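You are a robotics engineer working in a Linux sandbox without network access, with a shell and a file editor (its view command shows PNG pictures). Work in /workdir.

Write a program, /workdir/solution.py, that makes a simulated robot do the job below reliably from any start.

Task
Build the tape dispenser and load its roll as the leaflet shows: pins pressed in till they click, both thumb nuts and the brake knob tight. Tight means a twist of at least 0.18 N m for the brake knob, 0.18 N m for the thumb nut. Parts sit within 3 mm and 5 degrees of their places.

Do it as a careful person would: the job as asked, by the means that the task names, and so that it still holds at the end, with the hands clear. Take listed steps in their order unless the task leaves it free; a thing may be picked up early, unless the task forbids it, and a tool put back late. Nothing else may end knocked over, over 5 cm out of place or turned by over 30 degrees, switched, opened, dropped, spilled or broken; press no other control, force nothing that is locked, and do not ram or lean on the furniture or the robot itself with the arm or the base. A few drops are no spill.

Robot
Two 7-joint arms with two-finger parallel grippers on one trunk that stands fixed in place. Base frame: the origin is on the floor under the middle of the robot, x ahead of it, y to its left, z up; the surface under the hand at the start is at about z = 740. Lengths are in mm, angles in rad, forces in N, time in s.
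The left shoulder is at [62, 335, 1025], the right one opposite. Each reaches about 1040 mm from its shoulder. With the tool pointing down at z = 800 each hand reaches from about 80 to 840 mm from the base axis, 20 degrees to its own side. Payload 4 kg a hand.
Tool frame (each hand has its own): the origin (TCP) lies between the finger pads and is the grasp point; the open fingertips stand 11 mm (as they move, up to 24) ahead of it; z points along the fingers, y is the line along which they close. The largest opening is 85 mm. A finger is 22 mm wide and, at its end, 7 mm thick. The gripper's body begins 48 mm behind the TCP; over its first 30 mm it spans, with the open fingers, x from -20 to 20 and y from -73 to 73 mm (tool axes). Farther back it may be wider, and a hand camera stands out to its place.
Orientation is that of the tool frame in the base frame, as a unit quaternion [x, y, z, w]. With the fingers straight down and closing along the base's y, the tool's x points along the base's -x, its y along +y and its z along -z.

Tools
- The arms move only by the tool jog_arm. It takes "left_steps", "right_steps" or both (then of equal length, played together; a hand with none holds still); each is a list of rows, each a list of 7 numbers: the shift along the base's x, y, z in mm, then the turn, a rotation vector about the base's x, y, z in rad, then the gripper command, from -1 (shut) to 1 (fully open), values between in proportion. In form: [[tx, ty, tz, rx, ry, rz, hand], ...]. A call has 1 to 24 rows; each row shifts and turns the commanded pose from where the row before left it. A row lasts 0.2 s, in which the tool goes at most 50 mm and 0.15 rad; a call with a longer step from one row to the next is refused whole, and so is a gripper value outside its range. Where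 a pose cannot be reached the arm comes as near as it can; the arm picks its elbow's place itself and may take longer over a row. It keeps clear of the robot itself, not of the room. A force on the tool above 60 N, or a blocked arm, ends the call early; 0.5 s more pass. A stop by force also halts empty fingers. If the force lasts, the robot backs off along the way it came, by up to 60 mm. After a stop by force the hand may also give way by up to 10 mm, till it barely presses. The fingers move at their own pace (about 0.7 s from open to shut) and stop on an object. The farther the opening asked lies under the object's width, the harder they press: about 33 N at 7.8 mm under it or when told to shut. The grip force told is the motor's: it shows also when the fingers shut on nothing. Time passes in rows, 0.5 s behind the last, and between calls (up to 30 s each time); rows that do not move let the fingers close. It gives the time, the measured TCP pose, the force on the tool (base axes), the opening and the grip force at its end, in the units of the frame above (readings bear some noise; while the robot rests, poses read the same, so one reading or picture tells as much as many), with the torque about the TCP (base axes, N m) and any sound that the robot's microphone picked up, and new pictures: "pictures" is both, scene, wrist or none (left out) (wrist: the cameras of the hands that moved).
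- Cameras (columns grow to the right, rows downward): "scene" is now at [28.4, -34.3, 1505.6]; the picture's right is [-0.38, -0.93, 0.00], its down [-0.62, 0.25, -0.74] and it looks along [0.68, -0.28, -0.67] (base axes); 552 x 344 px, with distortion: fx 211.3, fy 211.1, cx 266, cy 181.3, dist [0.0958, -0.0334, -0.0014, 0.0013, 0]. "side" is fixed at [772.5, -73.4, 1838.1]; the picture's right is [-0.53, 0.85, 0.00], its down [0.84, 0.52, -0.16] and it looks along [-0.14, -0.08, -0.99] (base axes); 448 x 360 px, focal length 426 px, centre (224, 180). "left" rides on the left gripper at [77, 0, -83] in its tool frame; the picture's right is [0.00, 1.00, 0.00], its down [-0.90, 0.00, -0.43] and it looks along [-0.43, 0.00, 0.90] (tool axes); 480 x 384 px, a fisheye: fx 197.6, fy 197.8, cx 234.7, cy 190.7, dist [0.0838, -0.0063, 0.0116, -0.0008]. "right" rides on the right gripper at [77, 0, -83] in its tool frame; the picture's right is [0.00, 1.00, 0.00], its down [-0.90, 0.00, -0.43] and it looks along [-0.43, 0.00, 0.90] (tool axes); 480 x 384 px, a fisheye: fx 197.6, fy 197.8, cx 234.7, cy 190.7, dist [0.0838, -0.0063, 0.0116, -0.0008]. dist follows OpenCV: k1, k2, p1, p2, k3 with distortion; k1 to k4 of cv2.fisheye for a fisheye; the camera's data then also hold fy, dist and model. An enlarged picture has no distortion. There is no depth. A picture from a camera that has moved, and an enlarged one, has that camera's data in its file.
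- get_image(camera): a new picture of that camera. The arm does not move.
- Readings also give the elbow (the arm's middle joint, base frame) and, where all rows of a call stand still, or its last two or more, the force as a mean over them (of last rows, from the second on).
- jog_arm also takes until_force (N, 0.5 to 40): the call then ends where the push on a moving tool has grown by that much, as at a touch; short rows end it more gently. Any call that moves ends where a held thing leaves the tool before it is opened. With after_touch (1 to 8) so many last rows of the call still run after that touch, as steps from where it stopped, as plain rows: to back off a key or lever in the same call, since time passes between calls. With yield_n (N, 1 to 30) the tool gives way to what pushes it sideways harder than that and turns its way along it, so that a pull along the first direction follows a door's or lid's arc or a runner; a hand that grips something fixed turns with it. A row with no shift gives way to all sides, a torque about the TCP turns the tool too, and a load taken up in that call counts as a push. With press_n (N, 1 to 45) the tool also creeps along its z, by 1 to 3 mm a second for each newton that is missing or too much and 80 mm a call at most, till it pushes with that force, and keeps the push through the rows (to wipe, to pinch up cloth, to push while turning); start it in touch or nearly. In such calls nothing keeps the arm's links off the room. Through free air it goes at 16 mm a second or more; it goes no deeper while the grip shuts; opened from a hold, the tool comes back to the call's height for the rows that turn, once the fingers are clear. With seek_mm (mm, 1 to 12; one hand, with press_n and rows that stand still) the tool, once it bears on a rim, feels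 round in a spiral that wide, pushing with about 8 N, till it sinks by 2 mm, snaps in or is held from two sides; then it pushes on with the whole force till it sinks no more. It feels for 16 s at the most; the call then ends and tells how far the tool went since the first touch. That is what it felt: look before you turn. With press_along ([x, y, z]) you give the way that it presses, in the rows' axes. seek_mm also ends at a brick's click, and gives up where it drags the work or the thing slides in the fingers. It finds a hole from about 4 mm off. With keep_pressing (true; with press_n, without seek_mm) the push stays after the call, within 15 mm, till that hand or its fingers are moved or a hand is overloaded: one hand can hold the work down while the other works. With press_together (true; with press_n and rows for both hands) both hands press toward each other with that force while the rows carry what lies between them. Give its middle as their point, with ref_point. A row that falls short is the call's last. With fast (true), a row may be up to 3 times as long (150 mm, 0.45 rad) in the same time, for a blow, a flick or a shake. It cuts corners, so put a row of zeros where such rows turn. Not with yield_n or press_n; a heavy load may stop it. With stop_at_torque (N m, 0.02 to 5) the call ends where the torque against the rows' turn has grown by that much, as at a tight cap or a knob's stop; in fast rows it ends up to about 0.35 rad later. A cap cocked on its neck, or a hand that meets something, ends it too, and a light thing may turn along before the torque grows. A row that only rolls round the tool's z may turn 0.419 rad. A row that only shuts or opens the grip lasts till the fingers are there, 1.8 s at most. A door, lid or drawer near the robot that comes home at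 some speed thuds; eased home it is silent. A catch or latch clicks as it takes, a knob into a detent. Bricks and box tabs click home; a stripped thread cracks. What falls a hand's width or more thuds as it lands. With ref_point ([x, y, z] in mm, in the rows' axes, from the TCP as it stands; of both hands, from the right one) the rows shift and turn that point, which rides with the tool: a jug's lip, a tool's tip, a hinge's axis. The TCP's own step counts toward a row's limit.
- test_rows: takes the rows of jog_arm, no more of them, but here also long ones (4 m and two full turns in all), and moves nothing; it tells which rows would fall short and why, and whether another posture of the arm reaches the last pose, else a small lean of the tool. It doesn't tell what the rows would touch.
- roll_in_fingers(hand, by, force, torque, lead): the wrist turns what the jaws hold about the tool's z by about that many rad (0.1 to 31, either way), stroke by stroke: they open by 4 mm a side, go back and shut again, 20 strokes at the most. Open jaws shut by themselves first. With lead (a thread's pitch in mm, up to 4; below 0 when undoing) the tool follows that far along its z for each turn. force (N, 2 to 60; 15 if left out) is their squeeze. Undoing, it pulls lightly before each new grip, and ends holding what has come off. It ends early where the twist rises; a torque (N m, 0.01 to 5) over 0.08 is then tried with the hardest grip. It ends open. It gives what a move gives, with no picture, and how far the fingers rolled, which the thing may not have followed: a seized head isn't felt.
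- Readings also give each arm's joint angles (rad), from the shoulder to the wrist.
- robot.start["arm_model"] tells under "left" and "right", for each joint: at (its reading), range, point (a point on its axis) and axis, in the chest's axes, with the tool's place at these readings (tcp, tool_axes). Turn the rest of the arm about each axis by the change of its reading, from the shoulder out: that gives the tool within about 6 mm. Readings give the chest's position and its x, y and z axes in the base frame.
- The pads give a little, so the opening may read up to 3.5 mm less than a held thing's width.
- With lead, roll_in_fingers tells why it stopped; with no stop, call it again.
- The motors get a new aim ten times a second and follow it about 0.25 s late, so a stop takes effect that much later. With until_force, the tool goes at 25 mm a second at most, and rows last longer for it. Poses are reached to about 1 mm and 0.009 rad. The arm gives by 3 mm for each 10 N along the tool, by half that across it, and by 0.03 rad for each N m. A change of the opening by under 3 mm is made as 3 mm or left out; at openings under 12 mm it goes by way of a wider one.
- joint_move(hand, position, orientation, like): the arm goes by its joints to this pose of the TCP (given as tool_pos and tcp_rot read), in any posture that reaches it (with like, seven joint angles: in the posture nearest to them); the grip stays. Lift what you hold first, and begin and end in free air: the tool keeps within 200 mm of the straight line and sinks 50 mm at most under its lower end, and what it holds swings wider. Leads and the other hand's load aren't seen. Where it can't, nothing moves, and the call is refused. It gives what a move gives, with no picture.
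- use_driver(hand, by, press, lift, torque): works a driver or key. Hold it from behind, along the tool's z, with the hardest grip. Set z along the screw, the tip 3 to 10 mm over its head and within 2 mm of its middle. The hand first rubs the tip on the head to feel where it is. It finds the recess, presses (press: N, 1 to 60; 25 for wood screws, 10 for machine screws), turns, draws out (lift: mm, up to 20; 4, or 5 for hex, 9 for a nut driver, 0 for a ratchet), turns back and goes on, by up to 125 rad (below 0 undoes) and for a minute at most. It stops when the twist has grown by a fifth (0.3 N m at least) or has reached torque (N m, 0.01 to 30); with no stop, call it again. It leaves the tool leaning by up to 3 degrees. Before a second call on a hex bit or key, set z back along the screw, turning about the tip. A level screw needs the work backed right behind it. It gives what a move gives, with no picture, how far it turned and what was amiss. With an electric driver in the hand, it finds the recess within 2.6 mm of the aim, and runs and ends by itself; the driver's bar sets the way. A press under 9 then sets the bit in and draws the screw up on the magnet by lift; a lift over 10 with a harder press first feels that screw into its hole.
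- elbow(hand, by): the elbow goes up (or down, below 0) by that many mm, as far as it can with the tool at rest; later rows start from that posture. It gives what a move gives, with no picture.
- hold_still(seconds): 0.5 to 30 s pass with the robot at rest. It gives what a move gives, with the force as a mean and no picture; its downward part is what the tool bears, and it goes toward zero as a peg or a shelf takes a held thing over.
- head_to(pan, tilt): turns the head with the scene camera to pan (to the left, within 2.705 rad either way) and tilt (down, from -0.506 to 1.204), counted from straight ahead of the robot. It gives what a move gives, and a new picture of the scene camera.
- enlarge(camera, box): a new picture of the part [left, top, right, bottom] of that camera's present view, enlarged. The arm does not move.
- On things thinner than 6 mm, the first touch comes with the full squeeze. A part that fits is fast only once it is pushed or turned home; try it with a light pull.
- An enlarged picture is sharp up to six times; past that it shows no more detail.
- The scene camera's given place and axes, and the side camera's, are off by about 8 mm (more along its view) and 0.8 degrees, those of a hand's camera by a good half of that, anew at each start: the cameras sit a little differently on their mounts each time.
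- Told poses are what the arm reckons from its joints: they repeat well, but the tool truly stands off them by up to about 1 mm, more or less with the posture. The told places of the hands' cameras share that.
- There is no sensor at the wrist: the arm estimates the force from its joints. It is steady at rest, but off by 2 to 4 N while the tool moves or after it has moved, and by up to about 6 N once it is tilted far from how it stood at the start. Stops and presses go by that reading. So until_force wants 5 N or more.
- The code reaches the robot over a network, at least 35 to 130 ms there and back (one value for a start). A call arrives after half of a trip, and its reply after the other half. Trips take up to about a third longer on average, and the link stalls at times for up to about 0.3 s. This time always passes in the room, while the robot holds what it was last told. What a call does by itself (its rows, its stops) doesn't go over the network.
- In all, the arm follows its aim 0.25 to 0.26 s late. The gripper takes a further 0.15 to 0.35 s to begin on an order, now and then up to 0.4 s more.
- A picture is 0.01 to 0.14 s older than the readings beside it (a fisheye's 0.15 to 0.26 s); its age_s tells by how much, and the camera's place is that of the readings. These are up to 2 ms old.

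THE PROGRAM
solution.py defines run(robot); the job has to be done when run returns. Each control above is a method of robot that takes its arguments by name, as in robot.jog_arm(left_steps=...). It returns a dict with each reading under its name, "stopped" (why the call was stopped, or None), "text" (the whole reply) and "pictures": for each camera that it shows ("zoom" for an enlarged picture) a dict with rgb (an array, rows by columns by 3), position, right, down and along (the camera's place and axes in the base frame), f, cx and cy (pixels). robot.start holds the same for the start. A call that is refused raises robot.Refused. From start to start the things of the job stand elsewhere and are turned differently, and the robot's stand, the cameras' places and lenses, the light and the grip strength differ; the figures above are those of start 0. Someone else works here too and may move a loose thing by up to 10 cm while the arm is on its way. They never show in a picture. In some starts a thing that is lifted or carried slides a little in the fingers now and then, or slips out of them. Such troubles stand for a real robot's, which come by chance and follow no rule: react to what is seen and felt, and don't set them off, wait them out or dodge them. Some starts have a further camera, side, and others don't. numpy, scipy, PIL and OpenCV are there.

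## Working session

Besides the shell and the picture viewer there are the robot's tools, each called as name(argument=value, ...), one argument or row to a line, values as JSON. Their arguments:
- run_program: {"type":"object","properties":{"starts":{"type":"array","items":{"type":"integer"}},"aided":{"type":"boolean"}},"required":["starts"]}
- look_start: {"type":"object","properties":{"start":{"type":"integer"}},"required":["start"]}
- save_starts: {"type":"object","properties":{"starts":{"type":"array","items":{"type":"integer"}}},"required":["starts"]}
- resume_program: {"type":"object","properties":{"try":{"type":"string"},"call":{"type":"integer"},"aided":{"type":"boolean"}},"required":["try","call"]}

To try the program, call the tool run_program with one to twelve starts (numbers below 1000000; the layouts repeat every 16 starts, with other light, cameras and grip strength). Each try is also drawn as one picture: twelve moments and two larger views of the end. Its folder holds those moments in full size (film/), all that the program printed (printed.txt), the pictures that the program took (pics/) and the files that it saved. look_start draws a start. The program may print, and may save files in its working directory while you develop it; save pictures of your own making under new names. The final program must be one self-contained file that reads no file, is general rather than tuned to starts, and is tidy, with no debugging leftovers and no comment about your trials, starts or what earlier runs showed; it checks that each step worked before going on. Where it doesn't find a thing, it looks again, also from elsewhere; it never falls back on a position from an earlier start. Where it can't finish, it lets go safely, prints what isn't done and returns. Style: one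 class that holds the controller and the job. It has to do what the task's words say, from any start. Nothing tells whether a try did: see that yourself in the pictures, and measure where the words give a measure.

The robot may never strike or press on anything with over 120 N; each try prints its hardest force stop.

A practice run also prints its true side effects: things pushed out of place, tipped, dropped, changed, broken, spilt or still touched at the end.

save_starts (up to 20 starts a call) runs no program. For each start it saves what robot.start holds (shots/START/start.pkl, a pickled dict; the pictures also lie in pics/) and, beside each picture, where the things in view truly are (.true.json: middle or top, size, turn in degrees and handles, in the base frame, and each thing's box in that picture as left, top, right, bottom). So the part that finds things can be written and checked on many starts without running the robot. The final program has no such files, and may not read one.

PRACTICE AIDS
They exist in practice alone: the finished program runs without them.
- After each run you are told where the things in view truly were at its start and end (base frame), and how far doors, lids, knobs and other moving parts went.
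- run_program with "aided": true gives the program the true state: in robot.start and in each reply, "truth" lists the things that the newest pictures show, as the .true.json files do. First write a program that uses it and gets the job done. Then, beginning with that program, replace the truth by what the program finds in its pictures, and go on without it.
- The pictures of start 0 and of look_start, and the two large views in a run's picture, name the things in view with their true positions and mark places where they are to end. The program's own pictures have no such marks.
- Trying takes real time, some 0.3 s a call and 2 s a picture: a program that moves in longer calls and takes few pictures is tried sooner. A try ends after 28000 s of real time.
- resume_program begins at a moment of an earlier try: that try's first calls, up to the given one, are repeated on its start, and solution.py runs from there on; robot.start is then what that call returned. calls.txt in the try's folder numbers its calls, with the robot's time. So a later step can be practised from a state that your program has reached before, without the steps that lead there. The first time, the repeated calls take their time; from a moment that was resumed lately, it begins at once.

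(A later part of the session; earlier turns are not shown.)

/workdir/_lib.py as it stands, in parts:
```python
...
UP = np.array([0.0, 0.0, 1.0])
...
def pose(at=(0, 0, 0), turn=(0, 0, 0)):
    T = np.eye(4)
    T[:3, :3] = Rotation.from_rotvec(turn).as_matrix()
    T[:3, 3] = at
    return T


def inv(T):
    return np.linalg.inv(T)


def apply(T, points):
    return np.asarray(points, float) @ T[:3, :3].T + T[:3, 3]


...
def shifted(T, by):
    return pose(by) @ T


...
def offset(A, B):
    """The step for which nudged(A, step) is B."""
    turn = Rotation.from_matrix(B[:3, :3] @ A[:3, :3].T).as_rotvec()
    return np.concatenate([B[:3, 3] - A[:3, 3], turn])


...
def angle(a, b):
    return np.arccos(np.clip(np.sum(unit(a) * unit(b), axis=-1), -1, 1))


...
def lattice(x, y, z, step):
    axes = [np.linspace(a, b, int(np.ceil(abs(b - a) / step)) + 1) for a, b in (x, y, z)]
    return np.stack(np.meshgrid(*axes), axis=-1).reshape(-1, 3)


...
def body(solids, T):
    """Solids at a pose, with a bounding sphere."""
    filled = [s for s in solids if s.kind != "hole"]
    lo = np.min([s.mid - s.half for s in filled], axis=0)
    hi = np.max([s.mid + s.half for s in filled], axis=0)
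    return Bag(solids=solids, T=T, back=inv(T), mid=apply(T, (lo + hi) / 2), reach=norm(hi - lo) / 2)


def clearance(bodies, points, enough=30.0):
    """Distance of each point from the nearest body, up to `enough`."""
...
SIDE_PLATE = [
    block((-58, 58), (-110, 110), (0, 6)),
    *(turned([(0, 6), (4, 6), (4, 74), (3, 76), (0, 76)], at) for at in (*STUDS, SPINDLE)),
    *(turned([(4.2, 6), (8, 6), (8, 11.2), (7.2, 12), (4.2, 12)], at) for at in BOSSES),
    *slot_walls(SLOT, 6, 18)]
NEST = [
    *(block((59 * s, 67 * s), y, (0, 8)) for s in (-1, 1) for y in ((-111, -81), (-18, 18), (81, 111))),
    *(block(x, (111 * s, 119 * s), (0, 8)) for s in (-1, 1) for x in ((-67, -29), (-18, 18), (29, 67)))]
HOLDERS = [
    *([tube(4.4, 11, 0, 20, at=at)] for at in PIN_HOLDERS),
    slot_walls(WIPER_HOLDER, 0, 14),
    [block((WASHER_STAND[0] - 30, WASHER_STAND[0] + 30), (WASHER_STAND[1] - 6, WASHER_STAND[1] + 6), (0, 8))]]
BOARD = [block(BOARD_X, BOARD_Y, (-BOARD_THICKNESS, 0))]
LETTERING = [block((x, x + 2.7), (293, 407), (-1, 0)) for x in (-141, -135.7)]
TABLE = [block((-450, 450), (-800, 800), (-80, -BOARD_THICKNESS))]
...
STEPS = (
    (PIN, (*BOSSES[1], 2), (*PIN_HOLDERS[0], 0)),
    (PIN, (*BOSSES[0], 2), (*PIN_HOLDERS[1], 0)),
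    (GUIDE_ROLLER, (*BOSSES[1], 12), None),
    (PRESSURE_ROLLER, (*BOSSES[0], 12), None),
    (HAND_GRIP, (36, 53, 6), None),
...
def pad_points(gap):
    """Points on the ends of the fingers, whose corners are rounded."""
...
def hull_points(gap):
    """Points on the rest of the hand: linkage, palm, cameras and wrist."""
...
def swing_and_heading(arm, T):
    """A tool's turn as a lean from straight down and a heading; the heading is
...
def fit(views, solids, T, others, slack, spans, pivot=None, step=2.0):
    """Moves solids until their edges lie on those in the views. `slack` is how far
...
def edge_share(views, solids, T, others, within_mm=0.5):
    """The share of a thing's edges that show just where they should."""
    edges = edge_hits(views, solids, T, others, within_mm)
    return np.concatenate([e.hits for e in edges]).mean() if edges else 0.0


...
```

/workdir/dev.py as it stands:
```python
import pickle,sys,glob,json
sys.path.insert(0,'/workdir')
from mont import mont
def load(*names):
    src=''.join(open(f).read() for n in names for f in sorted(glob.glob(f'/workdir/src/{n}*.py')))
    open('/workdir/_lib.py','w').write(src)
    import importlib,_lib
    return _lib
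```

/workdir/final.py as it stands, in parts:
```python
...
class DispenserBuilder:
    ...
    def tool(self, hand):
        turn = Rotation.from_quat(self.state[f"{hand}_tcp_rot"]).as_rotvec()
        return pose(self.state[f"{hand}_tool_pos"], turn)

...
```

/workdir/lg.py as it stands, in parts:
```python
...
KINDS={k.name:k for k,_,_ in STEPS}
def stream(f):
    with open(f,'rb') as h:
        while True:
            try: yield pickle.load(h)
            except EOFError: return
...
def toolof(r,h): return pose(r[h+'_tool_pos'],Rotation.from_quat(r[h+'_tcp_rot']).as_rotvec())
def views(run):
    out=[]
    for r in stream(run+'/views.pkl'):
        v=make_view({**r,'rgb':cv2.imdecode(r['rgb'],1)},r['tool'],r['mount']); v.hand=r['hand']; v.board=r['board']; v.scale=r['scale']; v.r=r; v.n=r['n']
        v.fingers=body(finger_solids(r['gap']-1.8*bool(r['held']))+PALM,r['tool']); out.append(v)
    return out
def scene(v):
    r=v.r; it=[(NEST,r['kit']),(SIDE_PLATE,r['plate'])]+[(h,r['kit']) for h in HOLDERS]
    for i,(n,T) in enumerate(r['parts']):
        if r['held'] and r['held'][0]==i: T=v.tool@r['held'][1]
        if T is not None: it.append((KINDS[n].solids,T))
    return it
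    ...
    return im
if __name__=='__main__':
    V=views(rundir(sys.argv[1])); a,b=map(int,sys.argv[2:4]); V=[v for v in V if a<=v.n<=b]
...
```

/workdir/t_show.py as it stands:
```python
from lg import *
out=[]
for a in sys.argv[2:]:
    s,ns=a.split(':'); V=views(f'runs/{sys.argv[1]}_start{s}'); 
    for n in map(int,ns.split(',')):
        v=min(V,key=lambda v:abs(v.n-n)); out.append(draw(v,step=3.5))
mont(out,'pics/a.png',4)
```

View /workdir/pics/a.png

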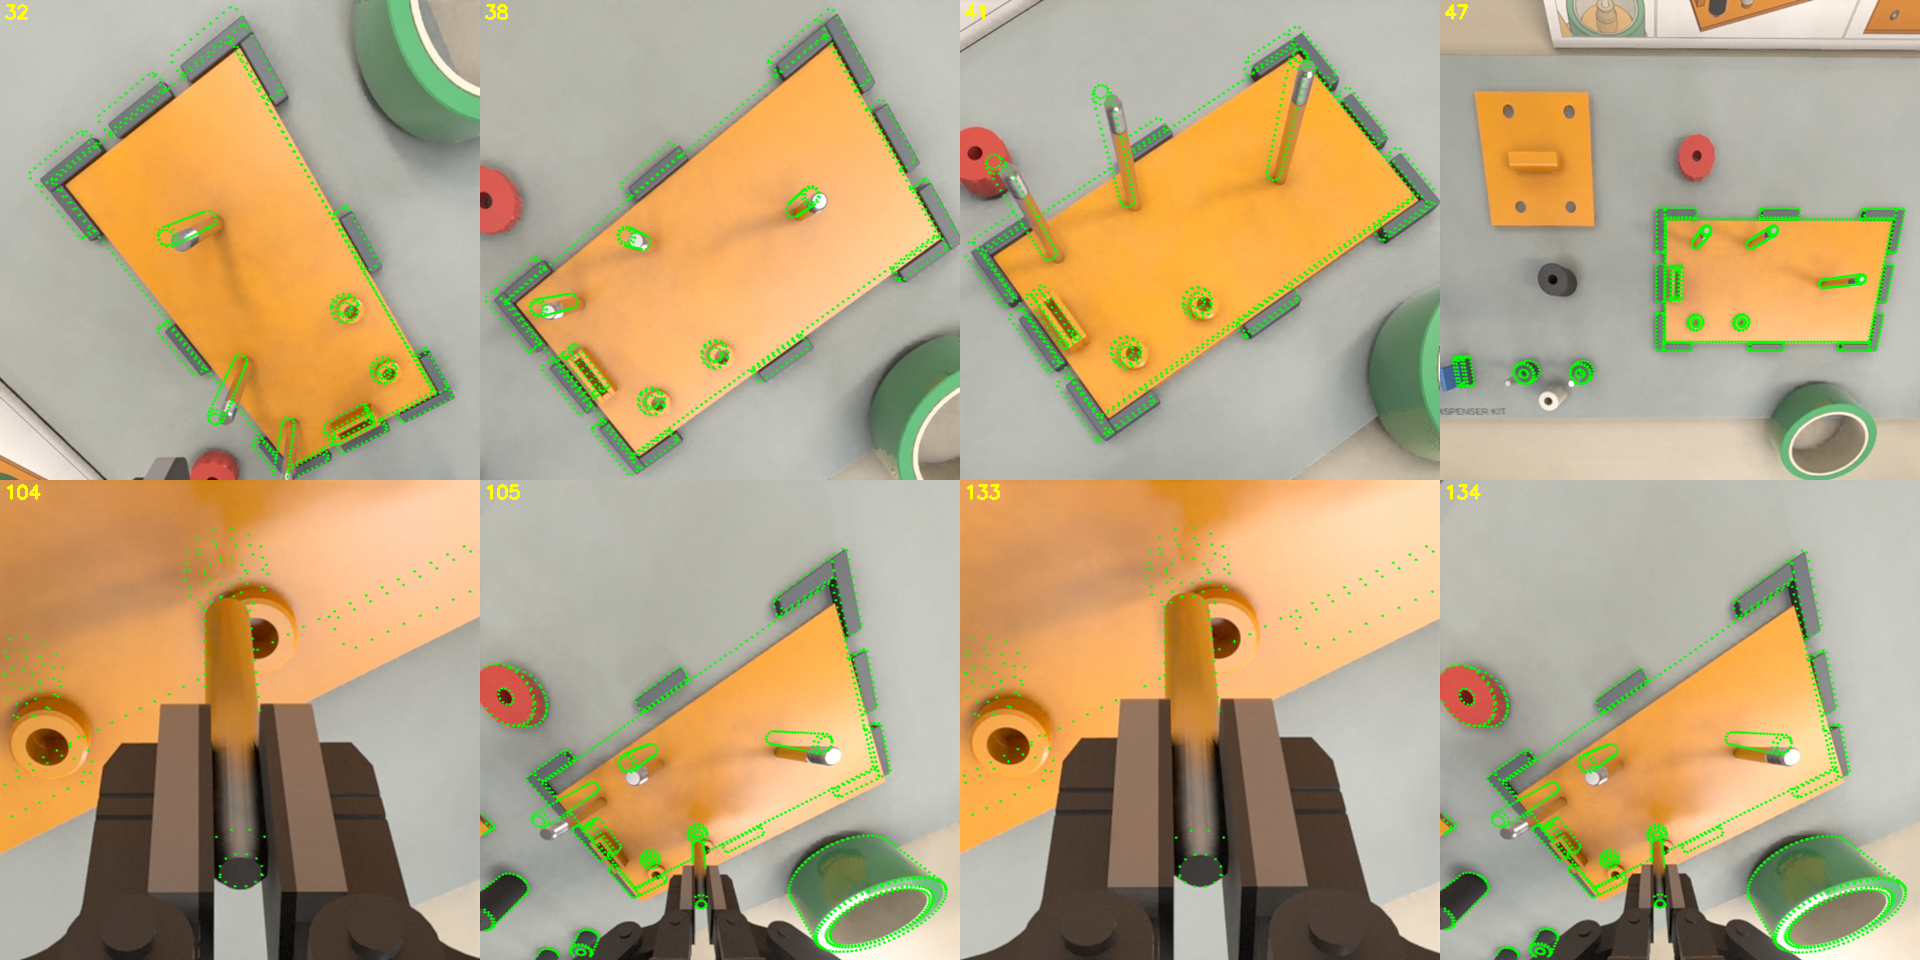

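```bash
cd /workdir && python - <<'E'
from lg import *
L=[x for x in stream('runs/027_start36/log.pkl') if 'refused' not in x[2]]
for i in range(66,80):
    n,k,r=L[i]
    if n=='jog_arm': print(i,len(k['left_steps']),np.array(r['left_tool_pos']),np.degrees(swing_and_heading(Bag(tool=309,shoulder=np.array([60,330,1025])),toolof(r,'left'))).round(),r['left_force'],r['left_finger_gap'],[ (x['centre'],x['tilt']) for x in r.get('truth') or [] if x['name']=='side plate'], np.array(k['left_steps'])[:,:3].round().tolist() if i in(69,70,73) else '')
    else: print(i,n,[ (x['centre'],x['tilt']) for x in r.get('truth') or [] if x['name']=='side plate'])
E
show(){ echo "#### $1 step $2"; sed -n "/== step $2 /,/== step/p" runs/027_start$1/notes.txt | grep -v "glide\|push" | cut -c1-190 | head -${3:-30}; }; show 35 3 20; show 38 3 22; show 41 6 16; show 44 5 40; show 44 6 22; show 41 5 40
```

```text
66 1 [559.5 105.2 819.7] [ -0.   0.   0. -30.] [1.2, -1.1, 0.7] 8.0 [([650.0, -95.0, 790.0], 0)] 
67 4 [560.  104.4 854.6] [ -0.   0.   0. -30.] [0.5, -0.8, -0.7] 8.0 [([650.0, -95.0, 790.0], 0)] 
68 14 [611.  -64.3 845.4] [ -0.   0.   0. -30.] [1.1, -1.6, 0.8] 21.6 [([650.0, -95.0, 790.0], 0)] 
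69 1 [611.  -64.2 845.5] [ -0.   0.   0. -30.] [1.1, -1.4, 1.0] 8.0 [([650.0, -95.0, 790.0], 0)] [[0.0, 0.0, 0.0]]
70 2 [611.  -64.3 845.5] [ -0.   0.   0. -30.] [1.9, 0.0, 0.9] 8.0 [([650.0, -95.0, 790.0], 0)] [[0.0, -0.0, 0.0], [0.0, 0.0, 0.0]]
71 1 [611.  -64.3 845.5] [ -0.   0.   0. -30.] [2.0, 0.0, 0.9] 8.0 [([650.0, -95.0, 790.0], 0)] 
72 enlarge [([650.0, -95.0, 790.0], 0)]
73 2 [611.  -65.6 860.5] [  0.   0.  -0. -30.] [0.0, -2.4, -1.6] 8.0 [([654.0, -95.0, 798.0], 9)] [[0.0, -0.0, 16.0], [0.0, 0.0, 0.0]]
74 1 [611.2 -65.5 860.5] [  0.   0.  -0. -30.] [-0.5, -2.5, -1.5] 8.0 [([654.0, -95.0, 798.0], 9)] 
75 enlarge [([654.0, -95.0, 798.0], 9)]
76 enlarge [([654.0, -95.0, 798.0], 9)]
77 14 [612.2 -65.1 927. ] [  1.   0.  -0. -30.] [0.9, -1.3, 1.3] 8.0 [([642.0, -95.0, 794.0], 4)] 
78 10 [558.9 105.8 862.5] [  0.   1.  -0. -30.] [0.7, -2.0, -0.5] 8.0 [([642.0, -95.0, 794.0], 4)] 
79 1 [559.  105.6 862.6] [  0.   1.  -0. -30.] [0.7, -2.0, -0.4] 8.0 [([642.0, -95.0, 794.0], 4)] 
#### 35 step 3
== step 3 pressure roller call 245 t=454.3 cpu=145 mem=282
inspected pressure roller [-9.33 -6.19 13.29] 0.04 90.0
  !! it is not where it was seen 251
inspected pressure roller [-0.06  0.2   0.76] 0.88 0.0
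  move left True 0.02 0.0 [ 0.   0.  47.4] 0.0
  hover [-0.15 -0.23 -0.46  0.   -0.    0.  ] 0.88
  shut 28.1 28 [ 0.4  -0.   -0.25 -0.    0.    0.  ]
  ! FIXTURE DROP 10 13 [-37.75  78.01  82.6 ] 274
  !! it left the fingers 275
  sits [ 0.32 -0.31  0.36 -0.01  0.04 -0.  ] 0.05
  !! it was not found 339
  sits [-0.03  0.1   0.1   0.02 -0.14  0.  ] 0.17
  !! it was not found 403
  sits [-0.12 -0.17  0.98  0.03 -0.02  0.  ] 0.04
  !! it was not found 467
  sits [ 0.17 -0.16  0.82  0.01  0.01  0.  ] 0.2
  !! it was not found 531
  sits [-0.21 -0.16  1.04  0.06 -0.02  0.  ] 0.04
  !! it was not found 595
  sits [ 0.14 -0.03  0.86 -0.01  0.07 -0.  ] 0.23
#### 38 step 3
== step 3 pressure roller call 201 t=340.2 cpu=86 mem=278
inspected pressure roller [ 0.35  0.32 -0.51] 0.89 0.01
  move left True 0.04 0.0 [ 0.   0.  47.4] 0.01
  hover [-0.07  0.19 -0.12 -0.   -0.    0.  ] 0.92
  shut 27.3 28 [ 0.24  0.    0.15  0.    0.   -0.  ]
  ! FIXTURE DROP 8 11 [-37.35  77.89  81.7 ] 217
  !! it left the fingers 218
  sits [-0.46  0.23  0.09 -0.09 -0.1   0.  ] 0.05
inspected pressure roller [ 1.14 -0.67  1.68] 0.8 90.02
  move right True 3.51 30.0 [ 7.91  0.   35.21] 59.98
  hover [-0.04 -0.33 -0.28 -0.   -0.   -0.  ] 0.94
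  [242] jog_arm t=412.8 stopped in row 4 (right hand): the force on the tool changed by as much as was asked; the commanded pose now lies on the row's line, as far along as the tool got
  !! the fingers met something 242
inspected pressure roller [-0.23  0.   -0.23] 0.8 90.01
  move right True 4.52 30.0 [ 7.91  0.   35.21] 59.99
  hover [-0.04 -0.32 -0.17 -0.   -0.   -0.  ] 0.95
  [254] jog_arm t=439.9 stopped in row 4 (right hand): the force on the tool changed by as much as was asked; the commanded pose now lies on the row's line, as far along as the tool got
  !! the fingers met something 254
inspected pressure roller [0.28 0.09 0.25] 0.8 90.01
  move right True 5.52 30.0 [ 7.91  0.   35.21] 59.99
  hover [-0.2  -0.12 -0.38 -0.   -0.   -0.  ] 0.94
  [266] jog_arm t=467.4 stopped in row 4 (right hand): the force on the tool changed by as much as was asked; the commanded pose now lies on the row's line, as far along as the tool got
#### 41 step 6
== step 6 cheek plate call 520 t=982.0 cpu=247 mem=318
inspected cheek plate [ 0.12  0.25 -0.88] 0.89 0.02
  move left True 0.55 7.5 [-2.   -2.02 29.37] 7.49
  hover [ 0.15 -0.49  0.84  0.    0.   -0.  ] 0.94
  shut 11.8 12 [ 0.33  0.   -1.27  0.    0.    0.  ]
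  ! FIXTURE DROP 29 36 [  1.55  64.67 109.65] 537
  !! it left the fingers 538
  sits [ 0.03 -0.11 -0.11 -0.01 -0.05 -0.62] 0.08
  !! it was not found 602
  sits [-0.16 -0.41 -0.59 -0.03  0.01 -0.13] 0.1
inspected cheek plate [ 3.25 -1.06 -4.91] 0.03 180.0
  !! it is not where it was seen 629
inspected cheek plate [ 14.3  -18.77 -25.41] 0.0 0.0
  !! it is not where it was seen 650
  !! it was not found 708
  !! it was not found 766
#### 44 step 5
== step 5 tape wiper call 376 t=744.4 cpu=222 mem=277
stored tape wiper [ 0.61  0.01 -0.08  0.   -0.    0.  ] 0.78
  move left True 0.03 0.0 [ 0.    0.   56.38] 0.27
  hover [-0.04  0.03  0.02 -0.   -0.   -0.  ] 0.97
  shut 4.1 4 [-0.25 -0.   -0.41 -0.   -0.    0.  ]
  ! FIXTURE DROP 10 16 [ 2.5  98.25 82.95] 392
  !! it left the fingers 393
  sits [ 0.08  0.38 -1.27  0.02 -0.03  0.12] 0.31
stored tape wiper [ 0.74  0.05  0.01 -0.    0.   -0.  ] 0.21
inspected tape wiper [0.38 0.23 0.32] 0.93 90.0
  move left True 5.93 37.5 [ 0.   21.53 59.49] 52.5
  hover [ 0.04 -0.6  -0.04  0.    0.   -0.  ] 0.92
  shut 24.0 24 [-2.07 -0.   -1.03  0.   -0.    0.  ]
  in hand [-1.85 -0.97  1.39  0.53 -1.76 -0.39] 0.97
  plate [-0.31  0.71  0.18 -0.02 -0.    0.15] 0.48
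  lowered [ 0.1  -0.42  0.02 -0.18  0.1  -0.07] [-2.9, 1.5, 9.0]
  in hand [ 0.15 -0.1  -0.06  0.12  0.32 -0.16] 0.98
  [440] jog_arm t=875.8 the left tool went since the first touch: [-0.5, -1.0, -1.0]
  in hand [ 0.6  -0.45 -2.04  0.26  0.77 -0.24] 0.97
  plate [-0.04 -0.97  0.3  -0.01 -0.01  0.05] 0.56
  lowered [ 0.43  0.   -0.18 -0.1   0.09 -0.18] [-3.7, 0.7, 8.2]
  in hand [ 0.21 -0.04 -0.23  0.07  0.41 -0.12] 0.98
  [452] jog_arm t=907.1 the left tool went since the first touch: [-1.5, 2.0, -14.6] | stopped in row 2 (left hand): it sank and bears again, or is held from two sides; the commanded pose is
  lowered [-0.07  3.02 -2.91  1.17  0.02  0.81] [-1.6, -0.3, 0.2]
  in hand [-2.6   0.54 -0.31 -0.23  0.36  0.03] 0.92
  sits [ 0.01  0.13 -1.28  0.05  0.03  0.  ] 0.88
== step 6 cheek plate call 459 t=914.0 cpu=249 mem=277
#### 44 step 6
== step 6 cheek plate call 459 t=914.0 cpu=249 mem=277
inspected cheek plate [ 0.37  0.38 -0.1 ] 0.85 0.01
  move left True 0.35 0.0 [-2.   0.  29.5] 0.01
  hover [ 0.26  0.97 -0.21  0.    0.    0.01] 0.08
  !! it has moved 468
inspected cheek plate [  8.58 -21.09  -0.17] 0.13 0.01
  !! it is not where it was seen 475
inspected cheek plate [ 0.15  0.38 -0.53] 0.85 0.05
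  move left True 0.45 7.5 [-2.   -2.02 29.37] 7.5
  hover [-0.08 -0.98  0.62  0.   -0.   -0.  ] 0.95
  shut 12.0 12 [ 0.71  0.   -0.77  0.   -0.    0.  ]
  ! FIXTURE DROP 33 33 [-0.08 55.87 91.49] 499
  !! it left the fingers 500
  sits [-0.52 -1.51  9.41  0.19 -0.69  1.61] 0.4
inspected cheek plate [-2.   -1.16  0.03] -0.04 0.0
  !! it is not where it was seen 536
inspected cheek plate [-0.64 18.72  5.34] 0.07 180.0
  !! it is not where it was seen 602
inspected cheek plate [-11.68  19.95   8.31] 0.06 180.0
  !! it is not where it was seen 667
  [726] jog_arm t=1558.1 right hand out of reach, approached as far as the arm can: row 2 (row 2: joint 1 at its end (1 is at the shoulder); short by 45.0 mm and 0.122 rad)
inspected cheek plate [-11.77 -15.45  21.2 ] 0.06 180.0
#### 41 step 5
== step 5 tape wiper call 380 t=703.0 cpu=175 mem=285
stored tape wiper [ 0.18  0.19 -0.3   0.   -0.    0.  ] 0.8
  move left True 0.04 0.0 [ 0.    0.   56.38] 0.13
  hover [ 0.23 -0.2  -0.04 -0.    0.   -0.  ] 0.95
  shut 4.1 4 [ 0.24 -0.   -0.27 -0.    0.    0.  ]
  ! FIXTURE DROP 4 16 [-49.66 226.54  82.37] 396
  !! it left the fingers 397
stored tape wiper [ 0.27 -0.93 -0.    0.   -0.    0.  ] 0.2
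inspected tape wiper [-0.36  0.55 -0.11] 0.94 89.99
  !! no grasp is free 416
inspected tape wiper [ 0.34 -0.05 -0.97] 0.94 88.76
  move left True 8.08 52.5 [ -0.   -23.98  51.36] 36.26
  hover [-0.15  0.57  0.08  0.   -0.   -0.  ] 0.89
  shut 24.1 24 [ 0.88  0.    1.16 -0.   -0.01  0.  ]
  in hand [ 0.41  0.15  0.33 -0.06  0.58 -0.13] 0.73
  plate [-0.08  0.37  0.03 -0.    0.01  0.24] 0.84
  lowered [ 0.09 -0.35 -4.33  0.12 -0.33  0.3 ] [0.2, 0.8, 3.4]
  lowered [-0.14 -1.05 -1.06 -0.32 -0.19  0.04] [-0.7, -1.3, 8.8]
  in hand [-0.34  0.33 -0.7  -0.18 -0.82 -0.24] 0.89
  sits [-0.05 -0.05 -0.1   0.   -0.    0.  ] 0.27
  sits [ 0.06 -0.4  -1.9   0.09  0.02  0.2 ] 0.16
  !! it did not stay on 454
  sits [ 0.12 -0.53 -1.8   0.04  0.07  0.27] 0.14
stored tape wiper [-0.08 -0.61  0.    0.   -0.    0.  ] 0.18
inspected tape wiper [-2.96 -2.96 13.62] 0.7 106.46
  move left True 6.44 37.5 [ -0.   -12.01  66.79] 36.04
  hover [-0.1  -0.23  0.38 -0.    0.   -0.  ] 0.72
  shut 24.1 24 [ 0.07 -0.    0.39  0.   -0.    0.  ]
  in hand [-0.28 -0.   -2.46  0.01 -0.04 -0.01] 0.93
  plate [-0.13 -0.15 -0.1   0.    0.01 -0.03] 0.84
  lowered [ 0.42 -0.42  2.7  -0.33  0.   -0.01] [-3.1, 2.9, 15.0]
  in hand [-0.12 -0.   -0.08  0.04 -0.01 -0.05] 0.95
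  [509] jog_arm t=953.3 the left tool went since the first touch: [2.1, 4.0, -11.8] | stopped in row 2 (left hand): it sank and bears again, or is held from two sides; the commanded pose is 
  [510] jog_arm t=955.5 stopped in row 8 (left hand): the force on the tool changed by as much as was asked; the commanded pose now lies on the row's line, as far along as the tool got
  lowered [ 1.38  3.04  3.09 -0.75  1.1  -0.48] [-0.8, 0.6, 2.4]
  in hand [-0.06 -0.    0.11  0.01 -0.   -0.02] 0.94
  [513] jog_arm t=974.6 the left tool went since the first touch: [-4.4, 0.2, -1.2]
  [514] jog_arm t=976.5 stopped in row 6 (left hand): the force on the tool changed by as much as was asked; the commanded pose now lies on the row's line, as far along as the tool got
  lowered [-1.22  1.86  1.78 -2.39 -0.28 -0.76] [-1.1, 0.2, 2.2]
  in hand [ 0.13 -0.    0.33  0.12  0.02 -0.15] 0.95
```

```bash
cd /workdir && OMP_NUM_THREADS=1 python t_show.py 027 35:278,281,290,293 38:233,236,239,251 41:541,544,550,553 44:436,447,457,503,506,512,515 47:400
```

```text
(no output)
```

View /workdir/pics/a.png

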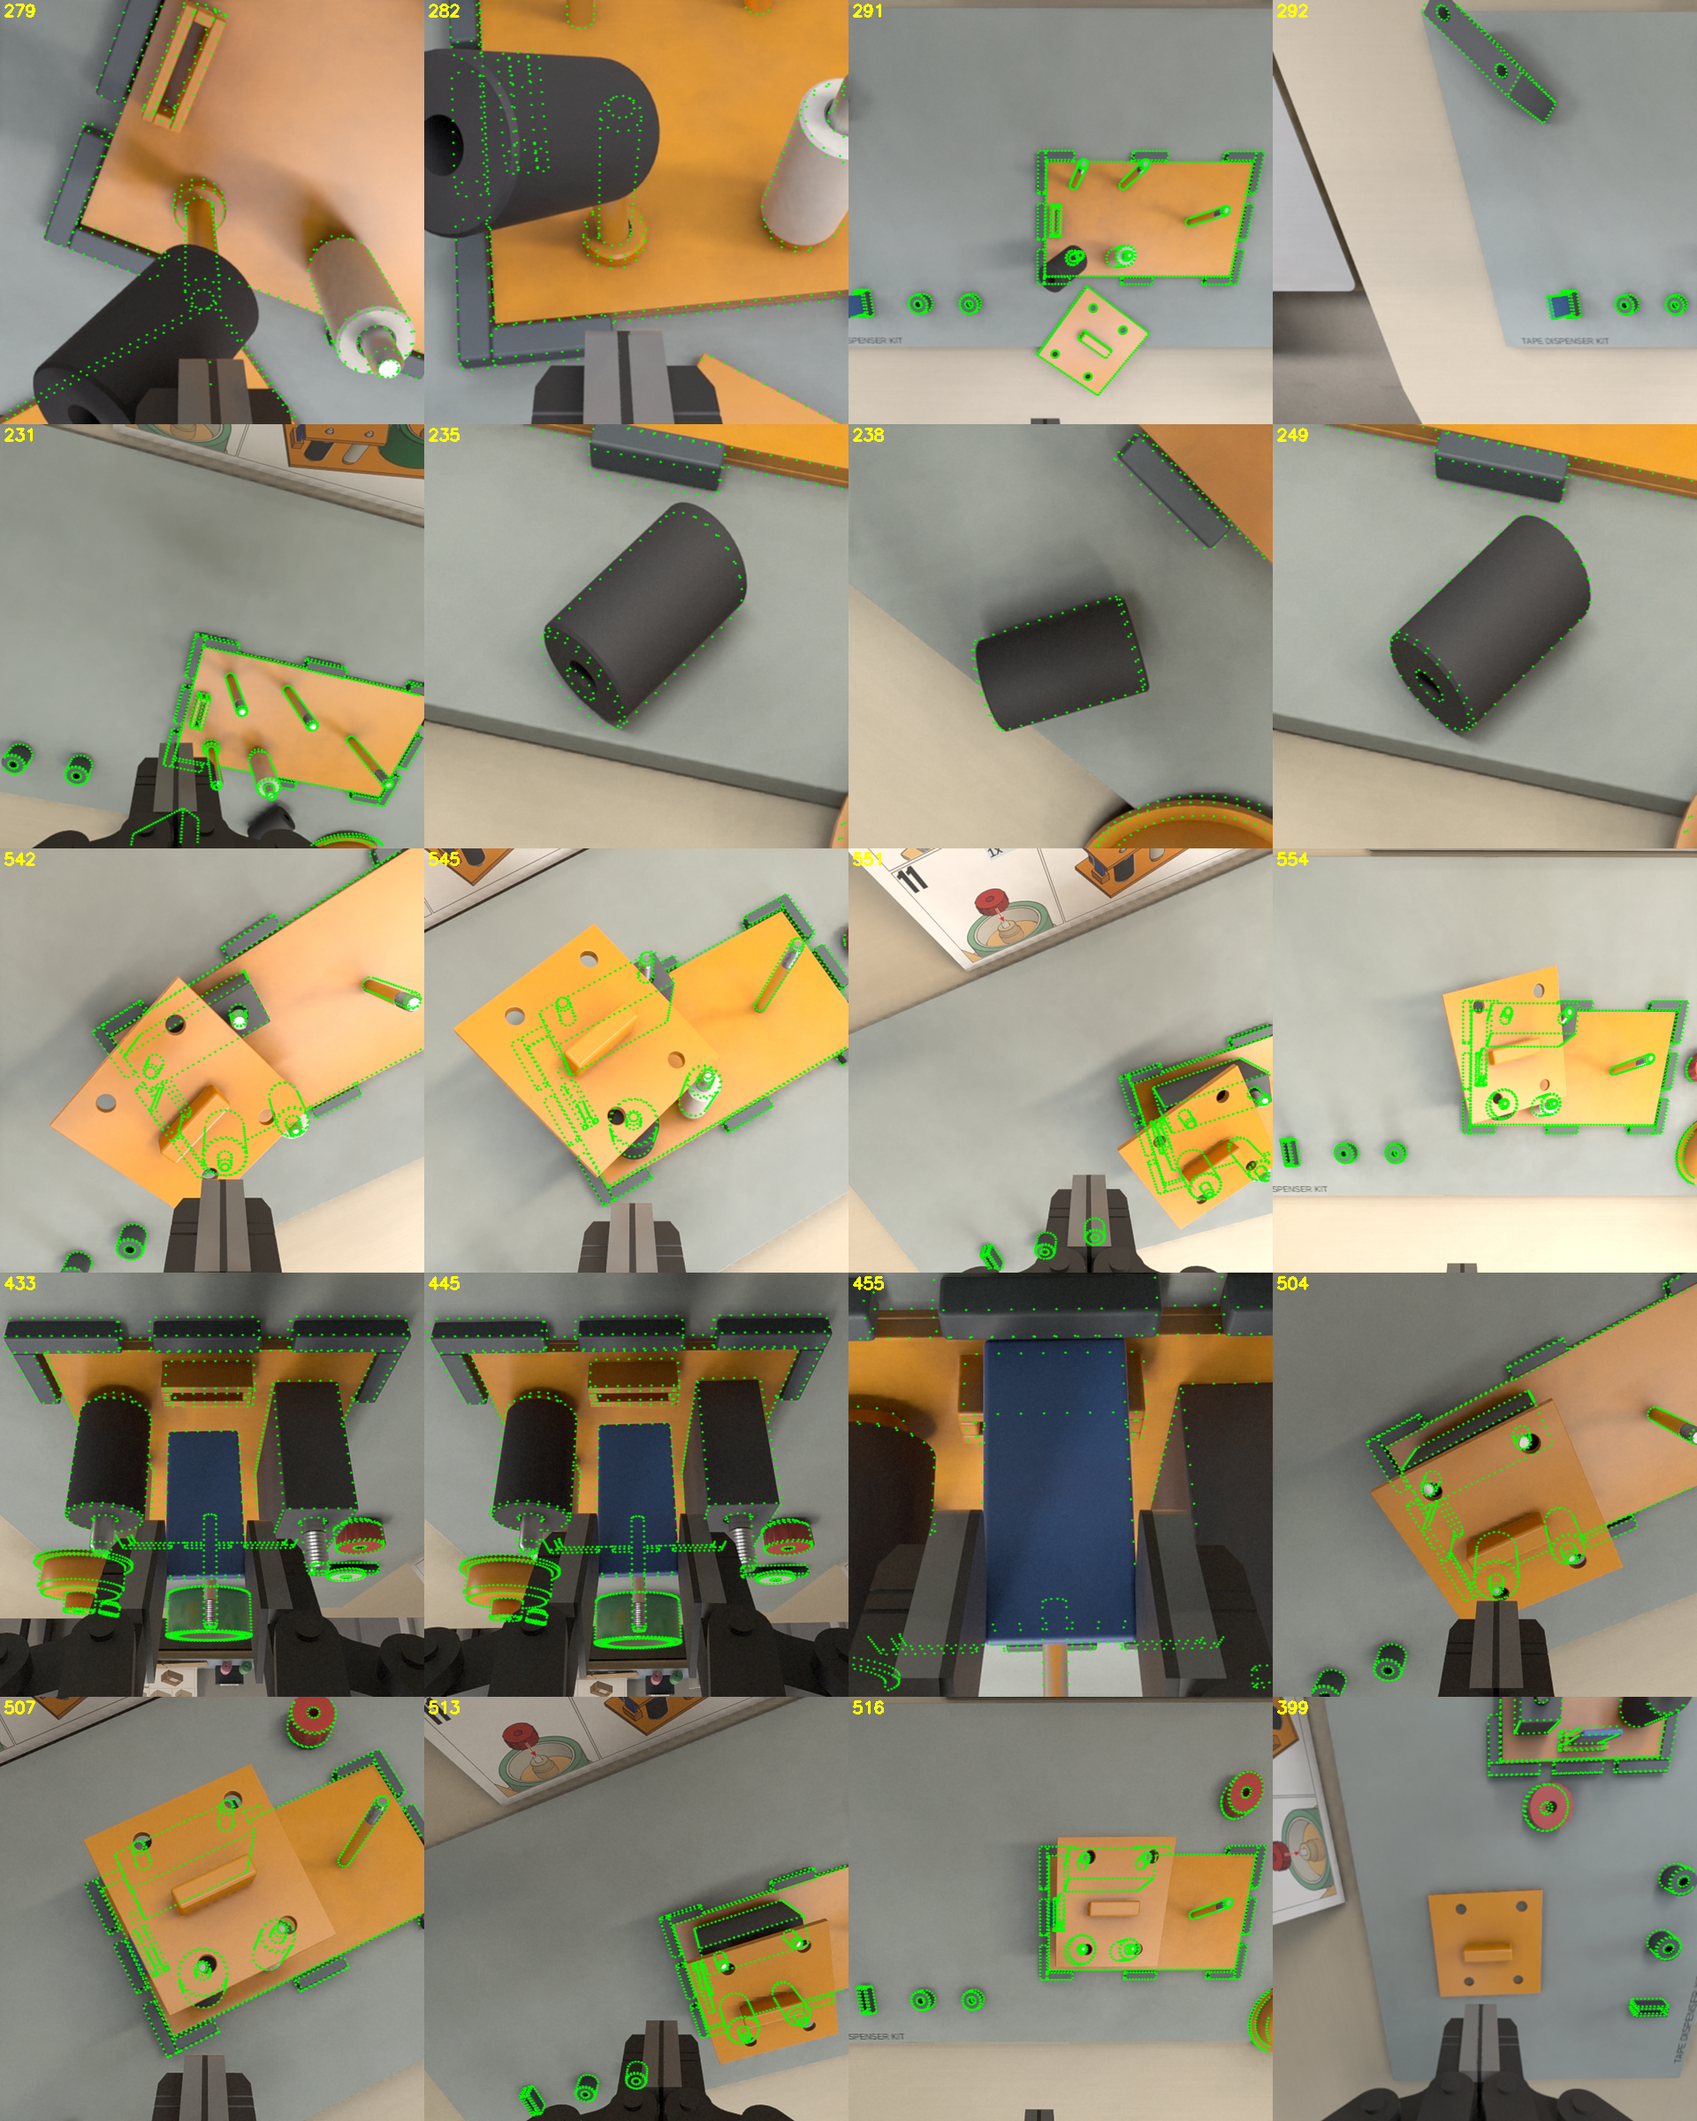

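```bash
cd /workdir && cat > t_pl.py <<'E'
from lg import *
def hover_pairs(d):
    V=views(d)
    for a,b in zip(V,V[1:]):
        if a.r['held'] and b.n==a.n+1: yield a,b
def others(v):
    r=v.r; W=[body(s,r['kit']) for s in (TABLE,BOARD,LETTERING,NEST,*HOLDERS)]
    for i,(n,T) in enumerate(r['parts']):
        if r['held'][0]==i: T=v.tool@r['held'][1]
        if T is not None: W.append(body(KINDS[n].solids,T))
    return W
if __name__=='__main__':
  for s in (44,47,41):
    for a,b in hover_pairs(f'runs/027_start{s}'):
        W=others(b); P=b.r['plate']; i=b.r['held'][0]; pv=P@pose(STEPS[i][1])
        T=fit([a,b],SIDE_PLATE,P,W,(0.7,0.7,0.3,5e-4,5e-4,0.005),(2,1,.5),pv); sh=edge_share([a,b],SIDE_PLATE,T,W)
        if sh>.7: continue
        print(s,a.n,STEPS[i][0].name,'lean',np.degrees(angle(a.tool[:3,2],-UP)).round(),'now',offset(pv,T@inv(P)@pv)[:3],round(sh,2),'from kit',offset(b.r['kit'],P)*(1,1,1,57,57,57))
        R=[]
        for dx in lattice((-2.5,2.5),(-2.5,2.5),(-2,2),2.5):
            T=fit([a,b],SIDE_PLATE,shifted(P,dx),W,(1,1,1,3e-3,3e-3,0.005),(2,1,.5),pv); R.append((edge_share([a,b],SIDE_PLATE,T,W),offset(pv,T@inv(P)@pv)*(1,1,1,57,57,57)))
        for r in sorted(R,key=lambda r:-r[0])[:12:4]: print('     ',round(r[0],2),r[1],flush=True)
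E
OMP_NUM_THREADS=1 timeout 500 python t_pl.py & python - <<'E'
import time; time.sleep(3)
from lg import *
d='runs/027_start38'; L=[x for x in stream(d+'/log.pkl') if 'refused' not in x[2]]; v=[v for v in views(d) if v.n<=242][-1]
for i in range(238,244):
    n,k,r=L[i]
    if n!='jog_arm': continue
    T=toolof(r,'right'); g=r['right_finger_gap']; print(i,T[:3,3],T[:3,2],r['right_force'],r['right_moment'],g,r['right_elbow'],r['right_joint angles'])
    if i==242:
        for name,P in (('pad',pad_points(g)),('hull',hull_points(g))):
            for j,(sol,S) in enumerate(scene(v)+[(BOARD,v.r['kit']),(TABLE,v.r['kit'])]):
                c=clearance([body(sol,S)],apply(T,P))
                if c.min()<25: print('   ',name,j,S[:3,3].round(),c.min().round(1),P[c.argmin()])
E
wait; OMP_NUM_THREADS=1 python t_show.py 027 38:239,246,249,252 41:437,444,446,450,453,470,473,515
```

```text
239 [516.9  10.5 801. ] [-0.75  0.44 -0.5 ] [-1.4, 1.3, -0.1] [0.08, 0.39, 0.2] 48.4 [477.0, -282.1, 991.2] [0.141, 1.667, -1.452, 0.377, 0.557, 1.937, 1.97]
240 [517.   10.3 801.4] [-0.74  0.44 -0.5 ] [-1.4, 1.3, 0.0] [0.1, 0.4, 0.2] 48.4 [477.0, -282.1, 991.2] [0.141, 1.665, -1.45, 0.379, 0.559, 1.937, 1.97]
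242 [526.5  19.8 800. ] [-0.74  0.45 -0.51] [-5.1, -0.1, 1.7] [0.02, 0.07, 0.09] 48.0 [472.9, -256.1, 990.7] [0.202, 1.667, -1.442, 0.251, 0.562, 1.979, 2.014]
    pad 0 [600.  55. 753.] 20.7 [-11.    30.5   19.01]
    pad 1 [601.  55. 753.] 23.8 [-11.    30.5   19.01]
    pad 9 [502.  35. 767.] 20.7 [ -8.5  -24.    21.51]
    hull 1 [601.  55. 753.] 5.9 [-20.  14. -75.]
    hull 6 [562.  85. 755.] 19.8 [ 14.    55.   -18.49]
    hull 8 [562.  85. 765.] 17.1 [  0.    55.   -18.49]
243 [526.5  -6.3 820.5] [-0.74  0.44 -0.51] [-1.0, 1.7, 1.1] [-0.07, 0.31, 0.28] 48.0 [478.0, -289.9, 1004.1] [0.122, 1.635, -1.442, 0.361, 0.546, 1.976, 1.977]
44 327 pressure roller lean 8.0 now [ 0.17  0.34 -0.25] 0.68 from kit [ 1.61 -1.76  0.82 -0.03  0.04  0.07]
      0.68 [ 0.17  0.31 -0.4  -0.    0.07  0.05]
      0.67 [ 0.12  0.47 -0.14  0.04  0.06  0.04]
      0.62 [ 0.57  0.22 -1.68  0.07 -0.07 -0.05]
44 432 tape wiper lean 38.0 now [-0.31  0.71  0.18] 0.48 from kit [ 1.73 -0.48  0.27  0.01  0.02 -0.08]
      0.53 [-0.65  1.57  0.8  -0.08  0.01  0.28]
      0.44 [-2.   -3.48 -2.97 -0.02 -0.25 -0.24]
      0.41 [-0.88  1.03  2.09  0.12  0.25  0.27]
44 444 tape wiper lean 36.0 now [-0.04 -0.97  0.3 ] 0.56 from kit [ 1.68  0.23  0.48 -0.01  0.02  0.07]
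      0.58 [-0.36 -2.8  -1.24  0.09 -0.06  0.15]
      0.54 [-0.54  0.7   1.5   0.11  0.08  0.19]
      0.47 [-3.12 -1.94 -0.49 -0.23 -0.16  0.16]
44 812 brake washer lean 0.0 now [-0.49 -0.06 -0.07] 0.65 from kit [ 1.86 -1.39  0.55 -0.03  0.05  0.12]
      0.66 [-0.53 -0.04 -0.05  0.11 -0.05 -0.07]
      0.66 [-0.57  0.01 -0.11  0.07 -0.04 -0.07]
      0.65 [-0.63 -0.11 -0.21  0.1  -0.07 -0.08]
44 868 roll hub lean 0.0 now [-0.05  0.58  0.11] 0.6 from kit [ 1.39 -1.44  0.49 -0.02  0.05  0.09]
      0.63 [-0.02  1.28  1.52  0.01 -0.15 -0.06]
      0.61 [-0.03  1.47  2.21  0.17 -0.12 -0.06]
      0.6 [-0.03  0.52  0.1   0.11  0.05 -0.03]
44 900 tape roll lean 0.0 now [ 0.27 -0.69  0.43] 0.57 from kit [ 1.36 -0.86  0.6  -0.01  0.05  0.07]
      0.6 [ 0.31 -0.5   0.63 -0.03  0.12 -0.01]
      0.6 [ 0.31 -0.55  0.56 -0.03  0.12 -0.02]
      0.59 [ 0.27 -0.41  0.67 -0.07  0.14  0.01]
44 1011 brake knob lean 0.0 now [0.42 0.51 0.09] 0.67 from kit [ 1.06 -1.47  0.8  -0.01  0.08  0.1 ]
      0.68 [ 0.56  0.42  0.1   0.12  0.1  -0.01]
      0.67 [ 0.58 -0.14  1.61 -0.08  0.09 -0.07]
      0.62 [ 0.41  0.34 -0.87 -0.04  0.09 -0.03]
47 262 hand grip lean 9.0 now [-0.36  0.31 -0.3 ] 0.69 from kit [ 0.78  0.78  1.07 -0.03 -0.02 -0.07]
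      0.7 [-0.39  0.31 -0.32  0.06  0.05  0.15]
      0.69 [-0.35  0.31 -0.29  0.07  0.01  0.15]
      0.69 [-0.5   0.33 -0.28  0.08  0.08  0.2 ]
47 330 tape wiper lean 53.0 now [-0.47  0.4  -0.28] 0.3 from kit [ 0.56  1.    0.76 -0.01 -0.02  0.08]
      0.35 [-0.15 -1.67  0.3  -0.   -0.27  0.26]
      0.31 [-0.5  -0.91  1.86 -0.04  0.14 -0.22]
      0.28 [-1.6  -0.1   2.22 -0.05 -0.31 -0.23]
47 362 tape wiper lean 45.0 now [-0.27 -1.35  0.02] 0.41 from kit [ 0.56  1.    0.76 -0.01 -0.02  0.08]
      0.42 [-0.56  2.02 -0.15 -0.22 -0.42  0.33]
      0.38 [-1.34 -2.29 -0.48 -0.07 -0.13 -0.46]
      0.35 [-1.15  0.85  2.24 -0.05  0.08 -0.49]
47 417 cheek plate lean 0.0 now [-0.52  0.53 -0.17] 0.52 from kit [ 0.4  -0.35  0.75  0.01 -0.04  0.14]
      0.52 [-0.55  0.49 -0.04  0.09 -0.05  0.1 ]
      0.42 [-2.43  0.46 -0.48 -0.03 -0.07 -0.12]
      0.38 [-0.54  3.31 -0.17  0.21 -0.04  0.05]
41 264 pressure roller lean 30.0 now [ 0.58 -0.02 -0.46] 0.66 from kit [ 1.14 -0.18  0.24 -0.    0.   -0.06]
      0.66 [ 0.67 -0.08 -0.53  0.03  0.18 -0.18]
      0.66 [ 0.67 -0.19 -0.64 -0.    0.22 -0.16]
      0.65 [ 0.8  -0.08 -0.67  0.11  0.18 -0.24]
41 276 pressure roller lean 30.0 now [ 0.07  0.09 -0.06] 0.65 from kit [ 1.55 -0.29 -0.24 -0.    0.03 -0.17]
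      0.67 [-0.23  0.28  0.5   0.09  0.13  0.09]
      0.66 [ 0.08  0.08 -0.    0.06  0.14 -0.02]
      0.65 [-0.19  0.36  0.12  0.1   0.12  0.03]
41 288 pressure roller lean 30.0 now [ 0.29  0.06 -0.03] 0.66 from kit [ 1.6  -0.2  -0.32 -0.    0.05 -0.18]
      0.67 [ 0.31  0.13  0.11  0.07  0.08 -0.03]
      0.66 [ 0.38  0.04 -0.06  0.05  0.09 -0.05]
      0.65 [ 0.46  0.    0.1   0.07  0.15 -0.09]
41 857 brake washer lean 0.0 now [-1.79  0.97 -0.07] 0.69 from kit [ 1.87 -0.32 -0.14 -0.01  0.08 -0.09]
      0.69 [-1.78  1.01  0.18  0.07 -0.11 -0.25]
      0.68 [-1.8   0.95 -0.22  0.   -0.12 -0.2 ]
      0.68 [-1.82  0.95 -0.37 -0.   -0.11 -0.2 ]
41 913 roll hub lean 7.0 now [-0.27  0.26  0.06] 0.58 from kit [ 0.26  0.65 -0.21 -0.01  0.07 -0.29]
      0.58 [-0.28  0.28  0.06 -0.08  0.03  0.  ]
      0.58 [-0.28  0.26  0.04 -0.08  0.03  0.01]
      0.55 [-0.22  0.76  1.83  0.25  0.19  0.08]
41 945 tape roll lean 0.0 now [-0.19 -0.    0.04] 0.66 from kit [ 0.    0.91 -0.16 -0.01  0.07 -0.3 ]
      0.66 [-0.18 -0.04  0.08 -0.1  -0.04  0.04]
      0.65 [-0.3  -0.03 -0.1  -0.11 -0.03 -0.02]
      0.53 [-0.25  0.22  1.87  0.13 -0.03 -0.05]
41 976 brake collar lean 0.0 now [ 0.5  -0.56  0.17] 0.59 from kit [-0.2   0.9  -0.14 -0.03  0.07 -0.29]
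      0.59 [ 0.52 -0.53  0.97  0.06 -0.03  0.08]
      0.58 [ 0.54 -0.56 -0.32 -0.04 -0.03  0.11]
      0.46 [ 0.65  1.55  3.3  -0.1   0.04  0.03]
41 1031 brake knob lean 0.0 now [0.12 0.12 0.04] 0.57 from kit [ 0.22  0.34  0.03 -0.03  0.07 -0.19]
      0.57 [ 0.18 -0.    0.49  0.07  0.01  0.01]
      0.55 [ 0.11  0.    1.11  0.14  0.01 -0.01]
      0.52 [ 0.05  1.17  0.67 -0.1  -0.07 -0.04]
```

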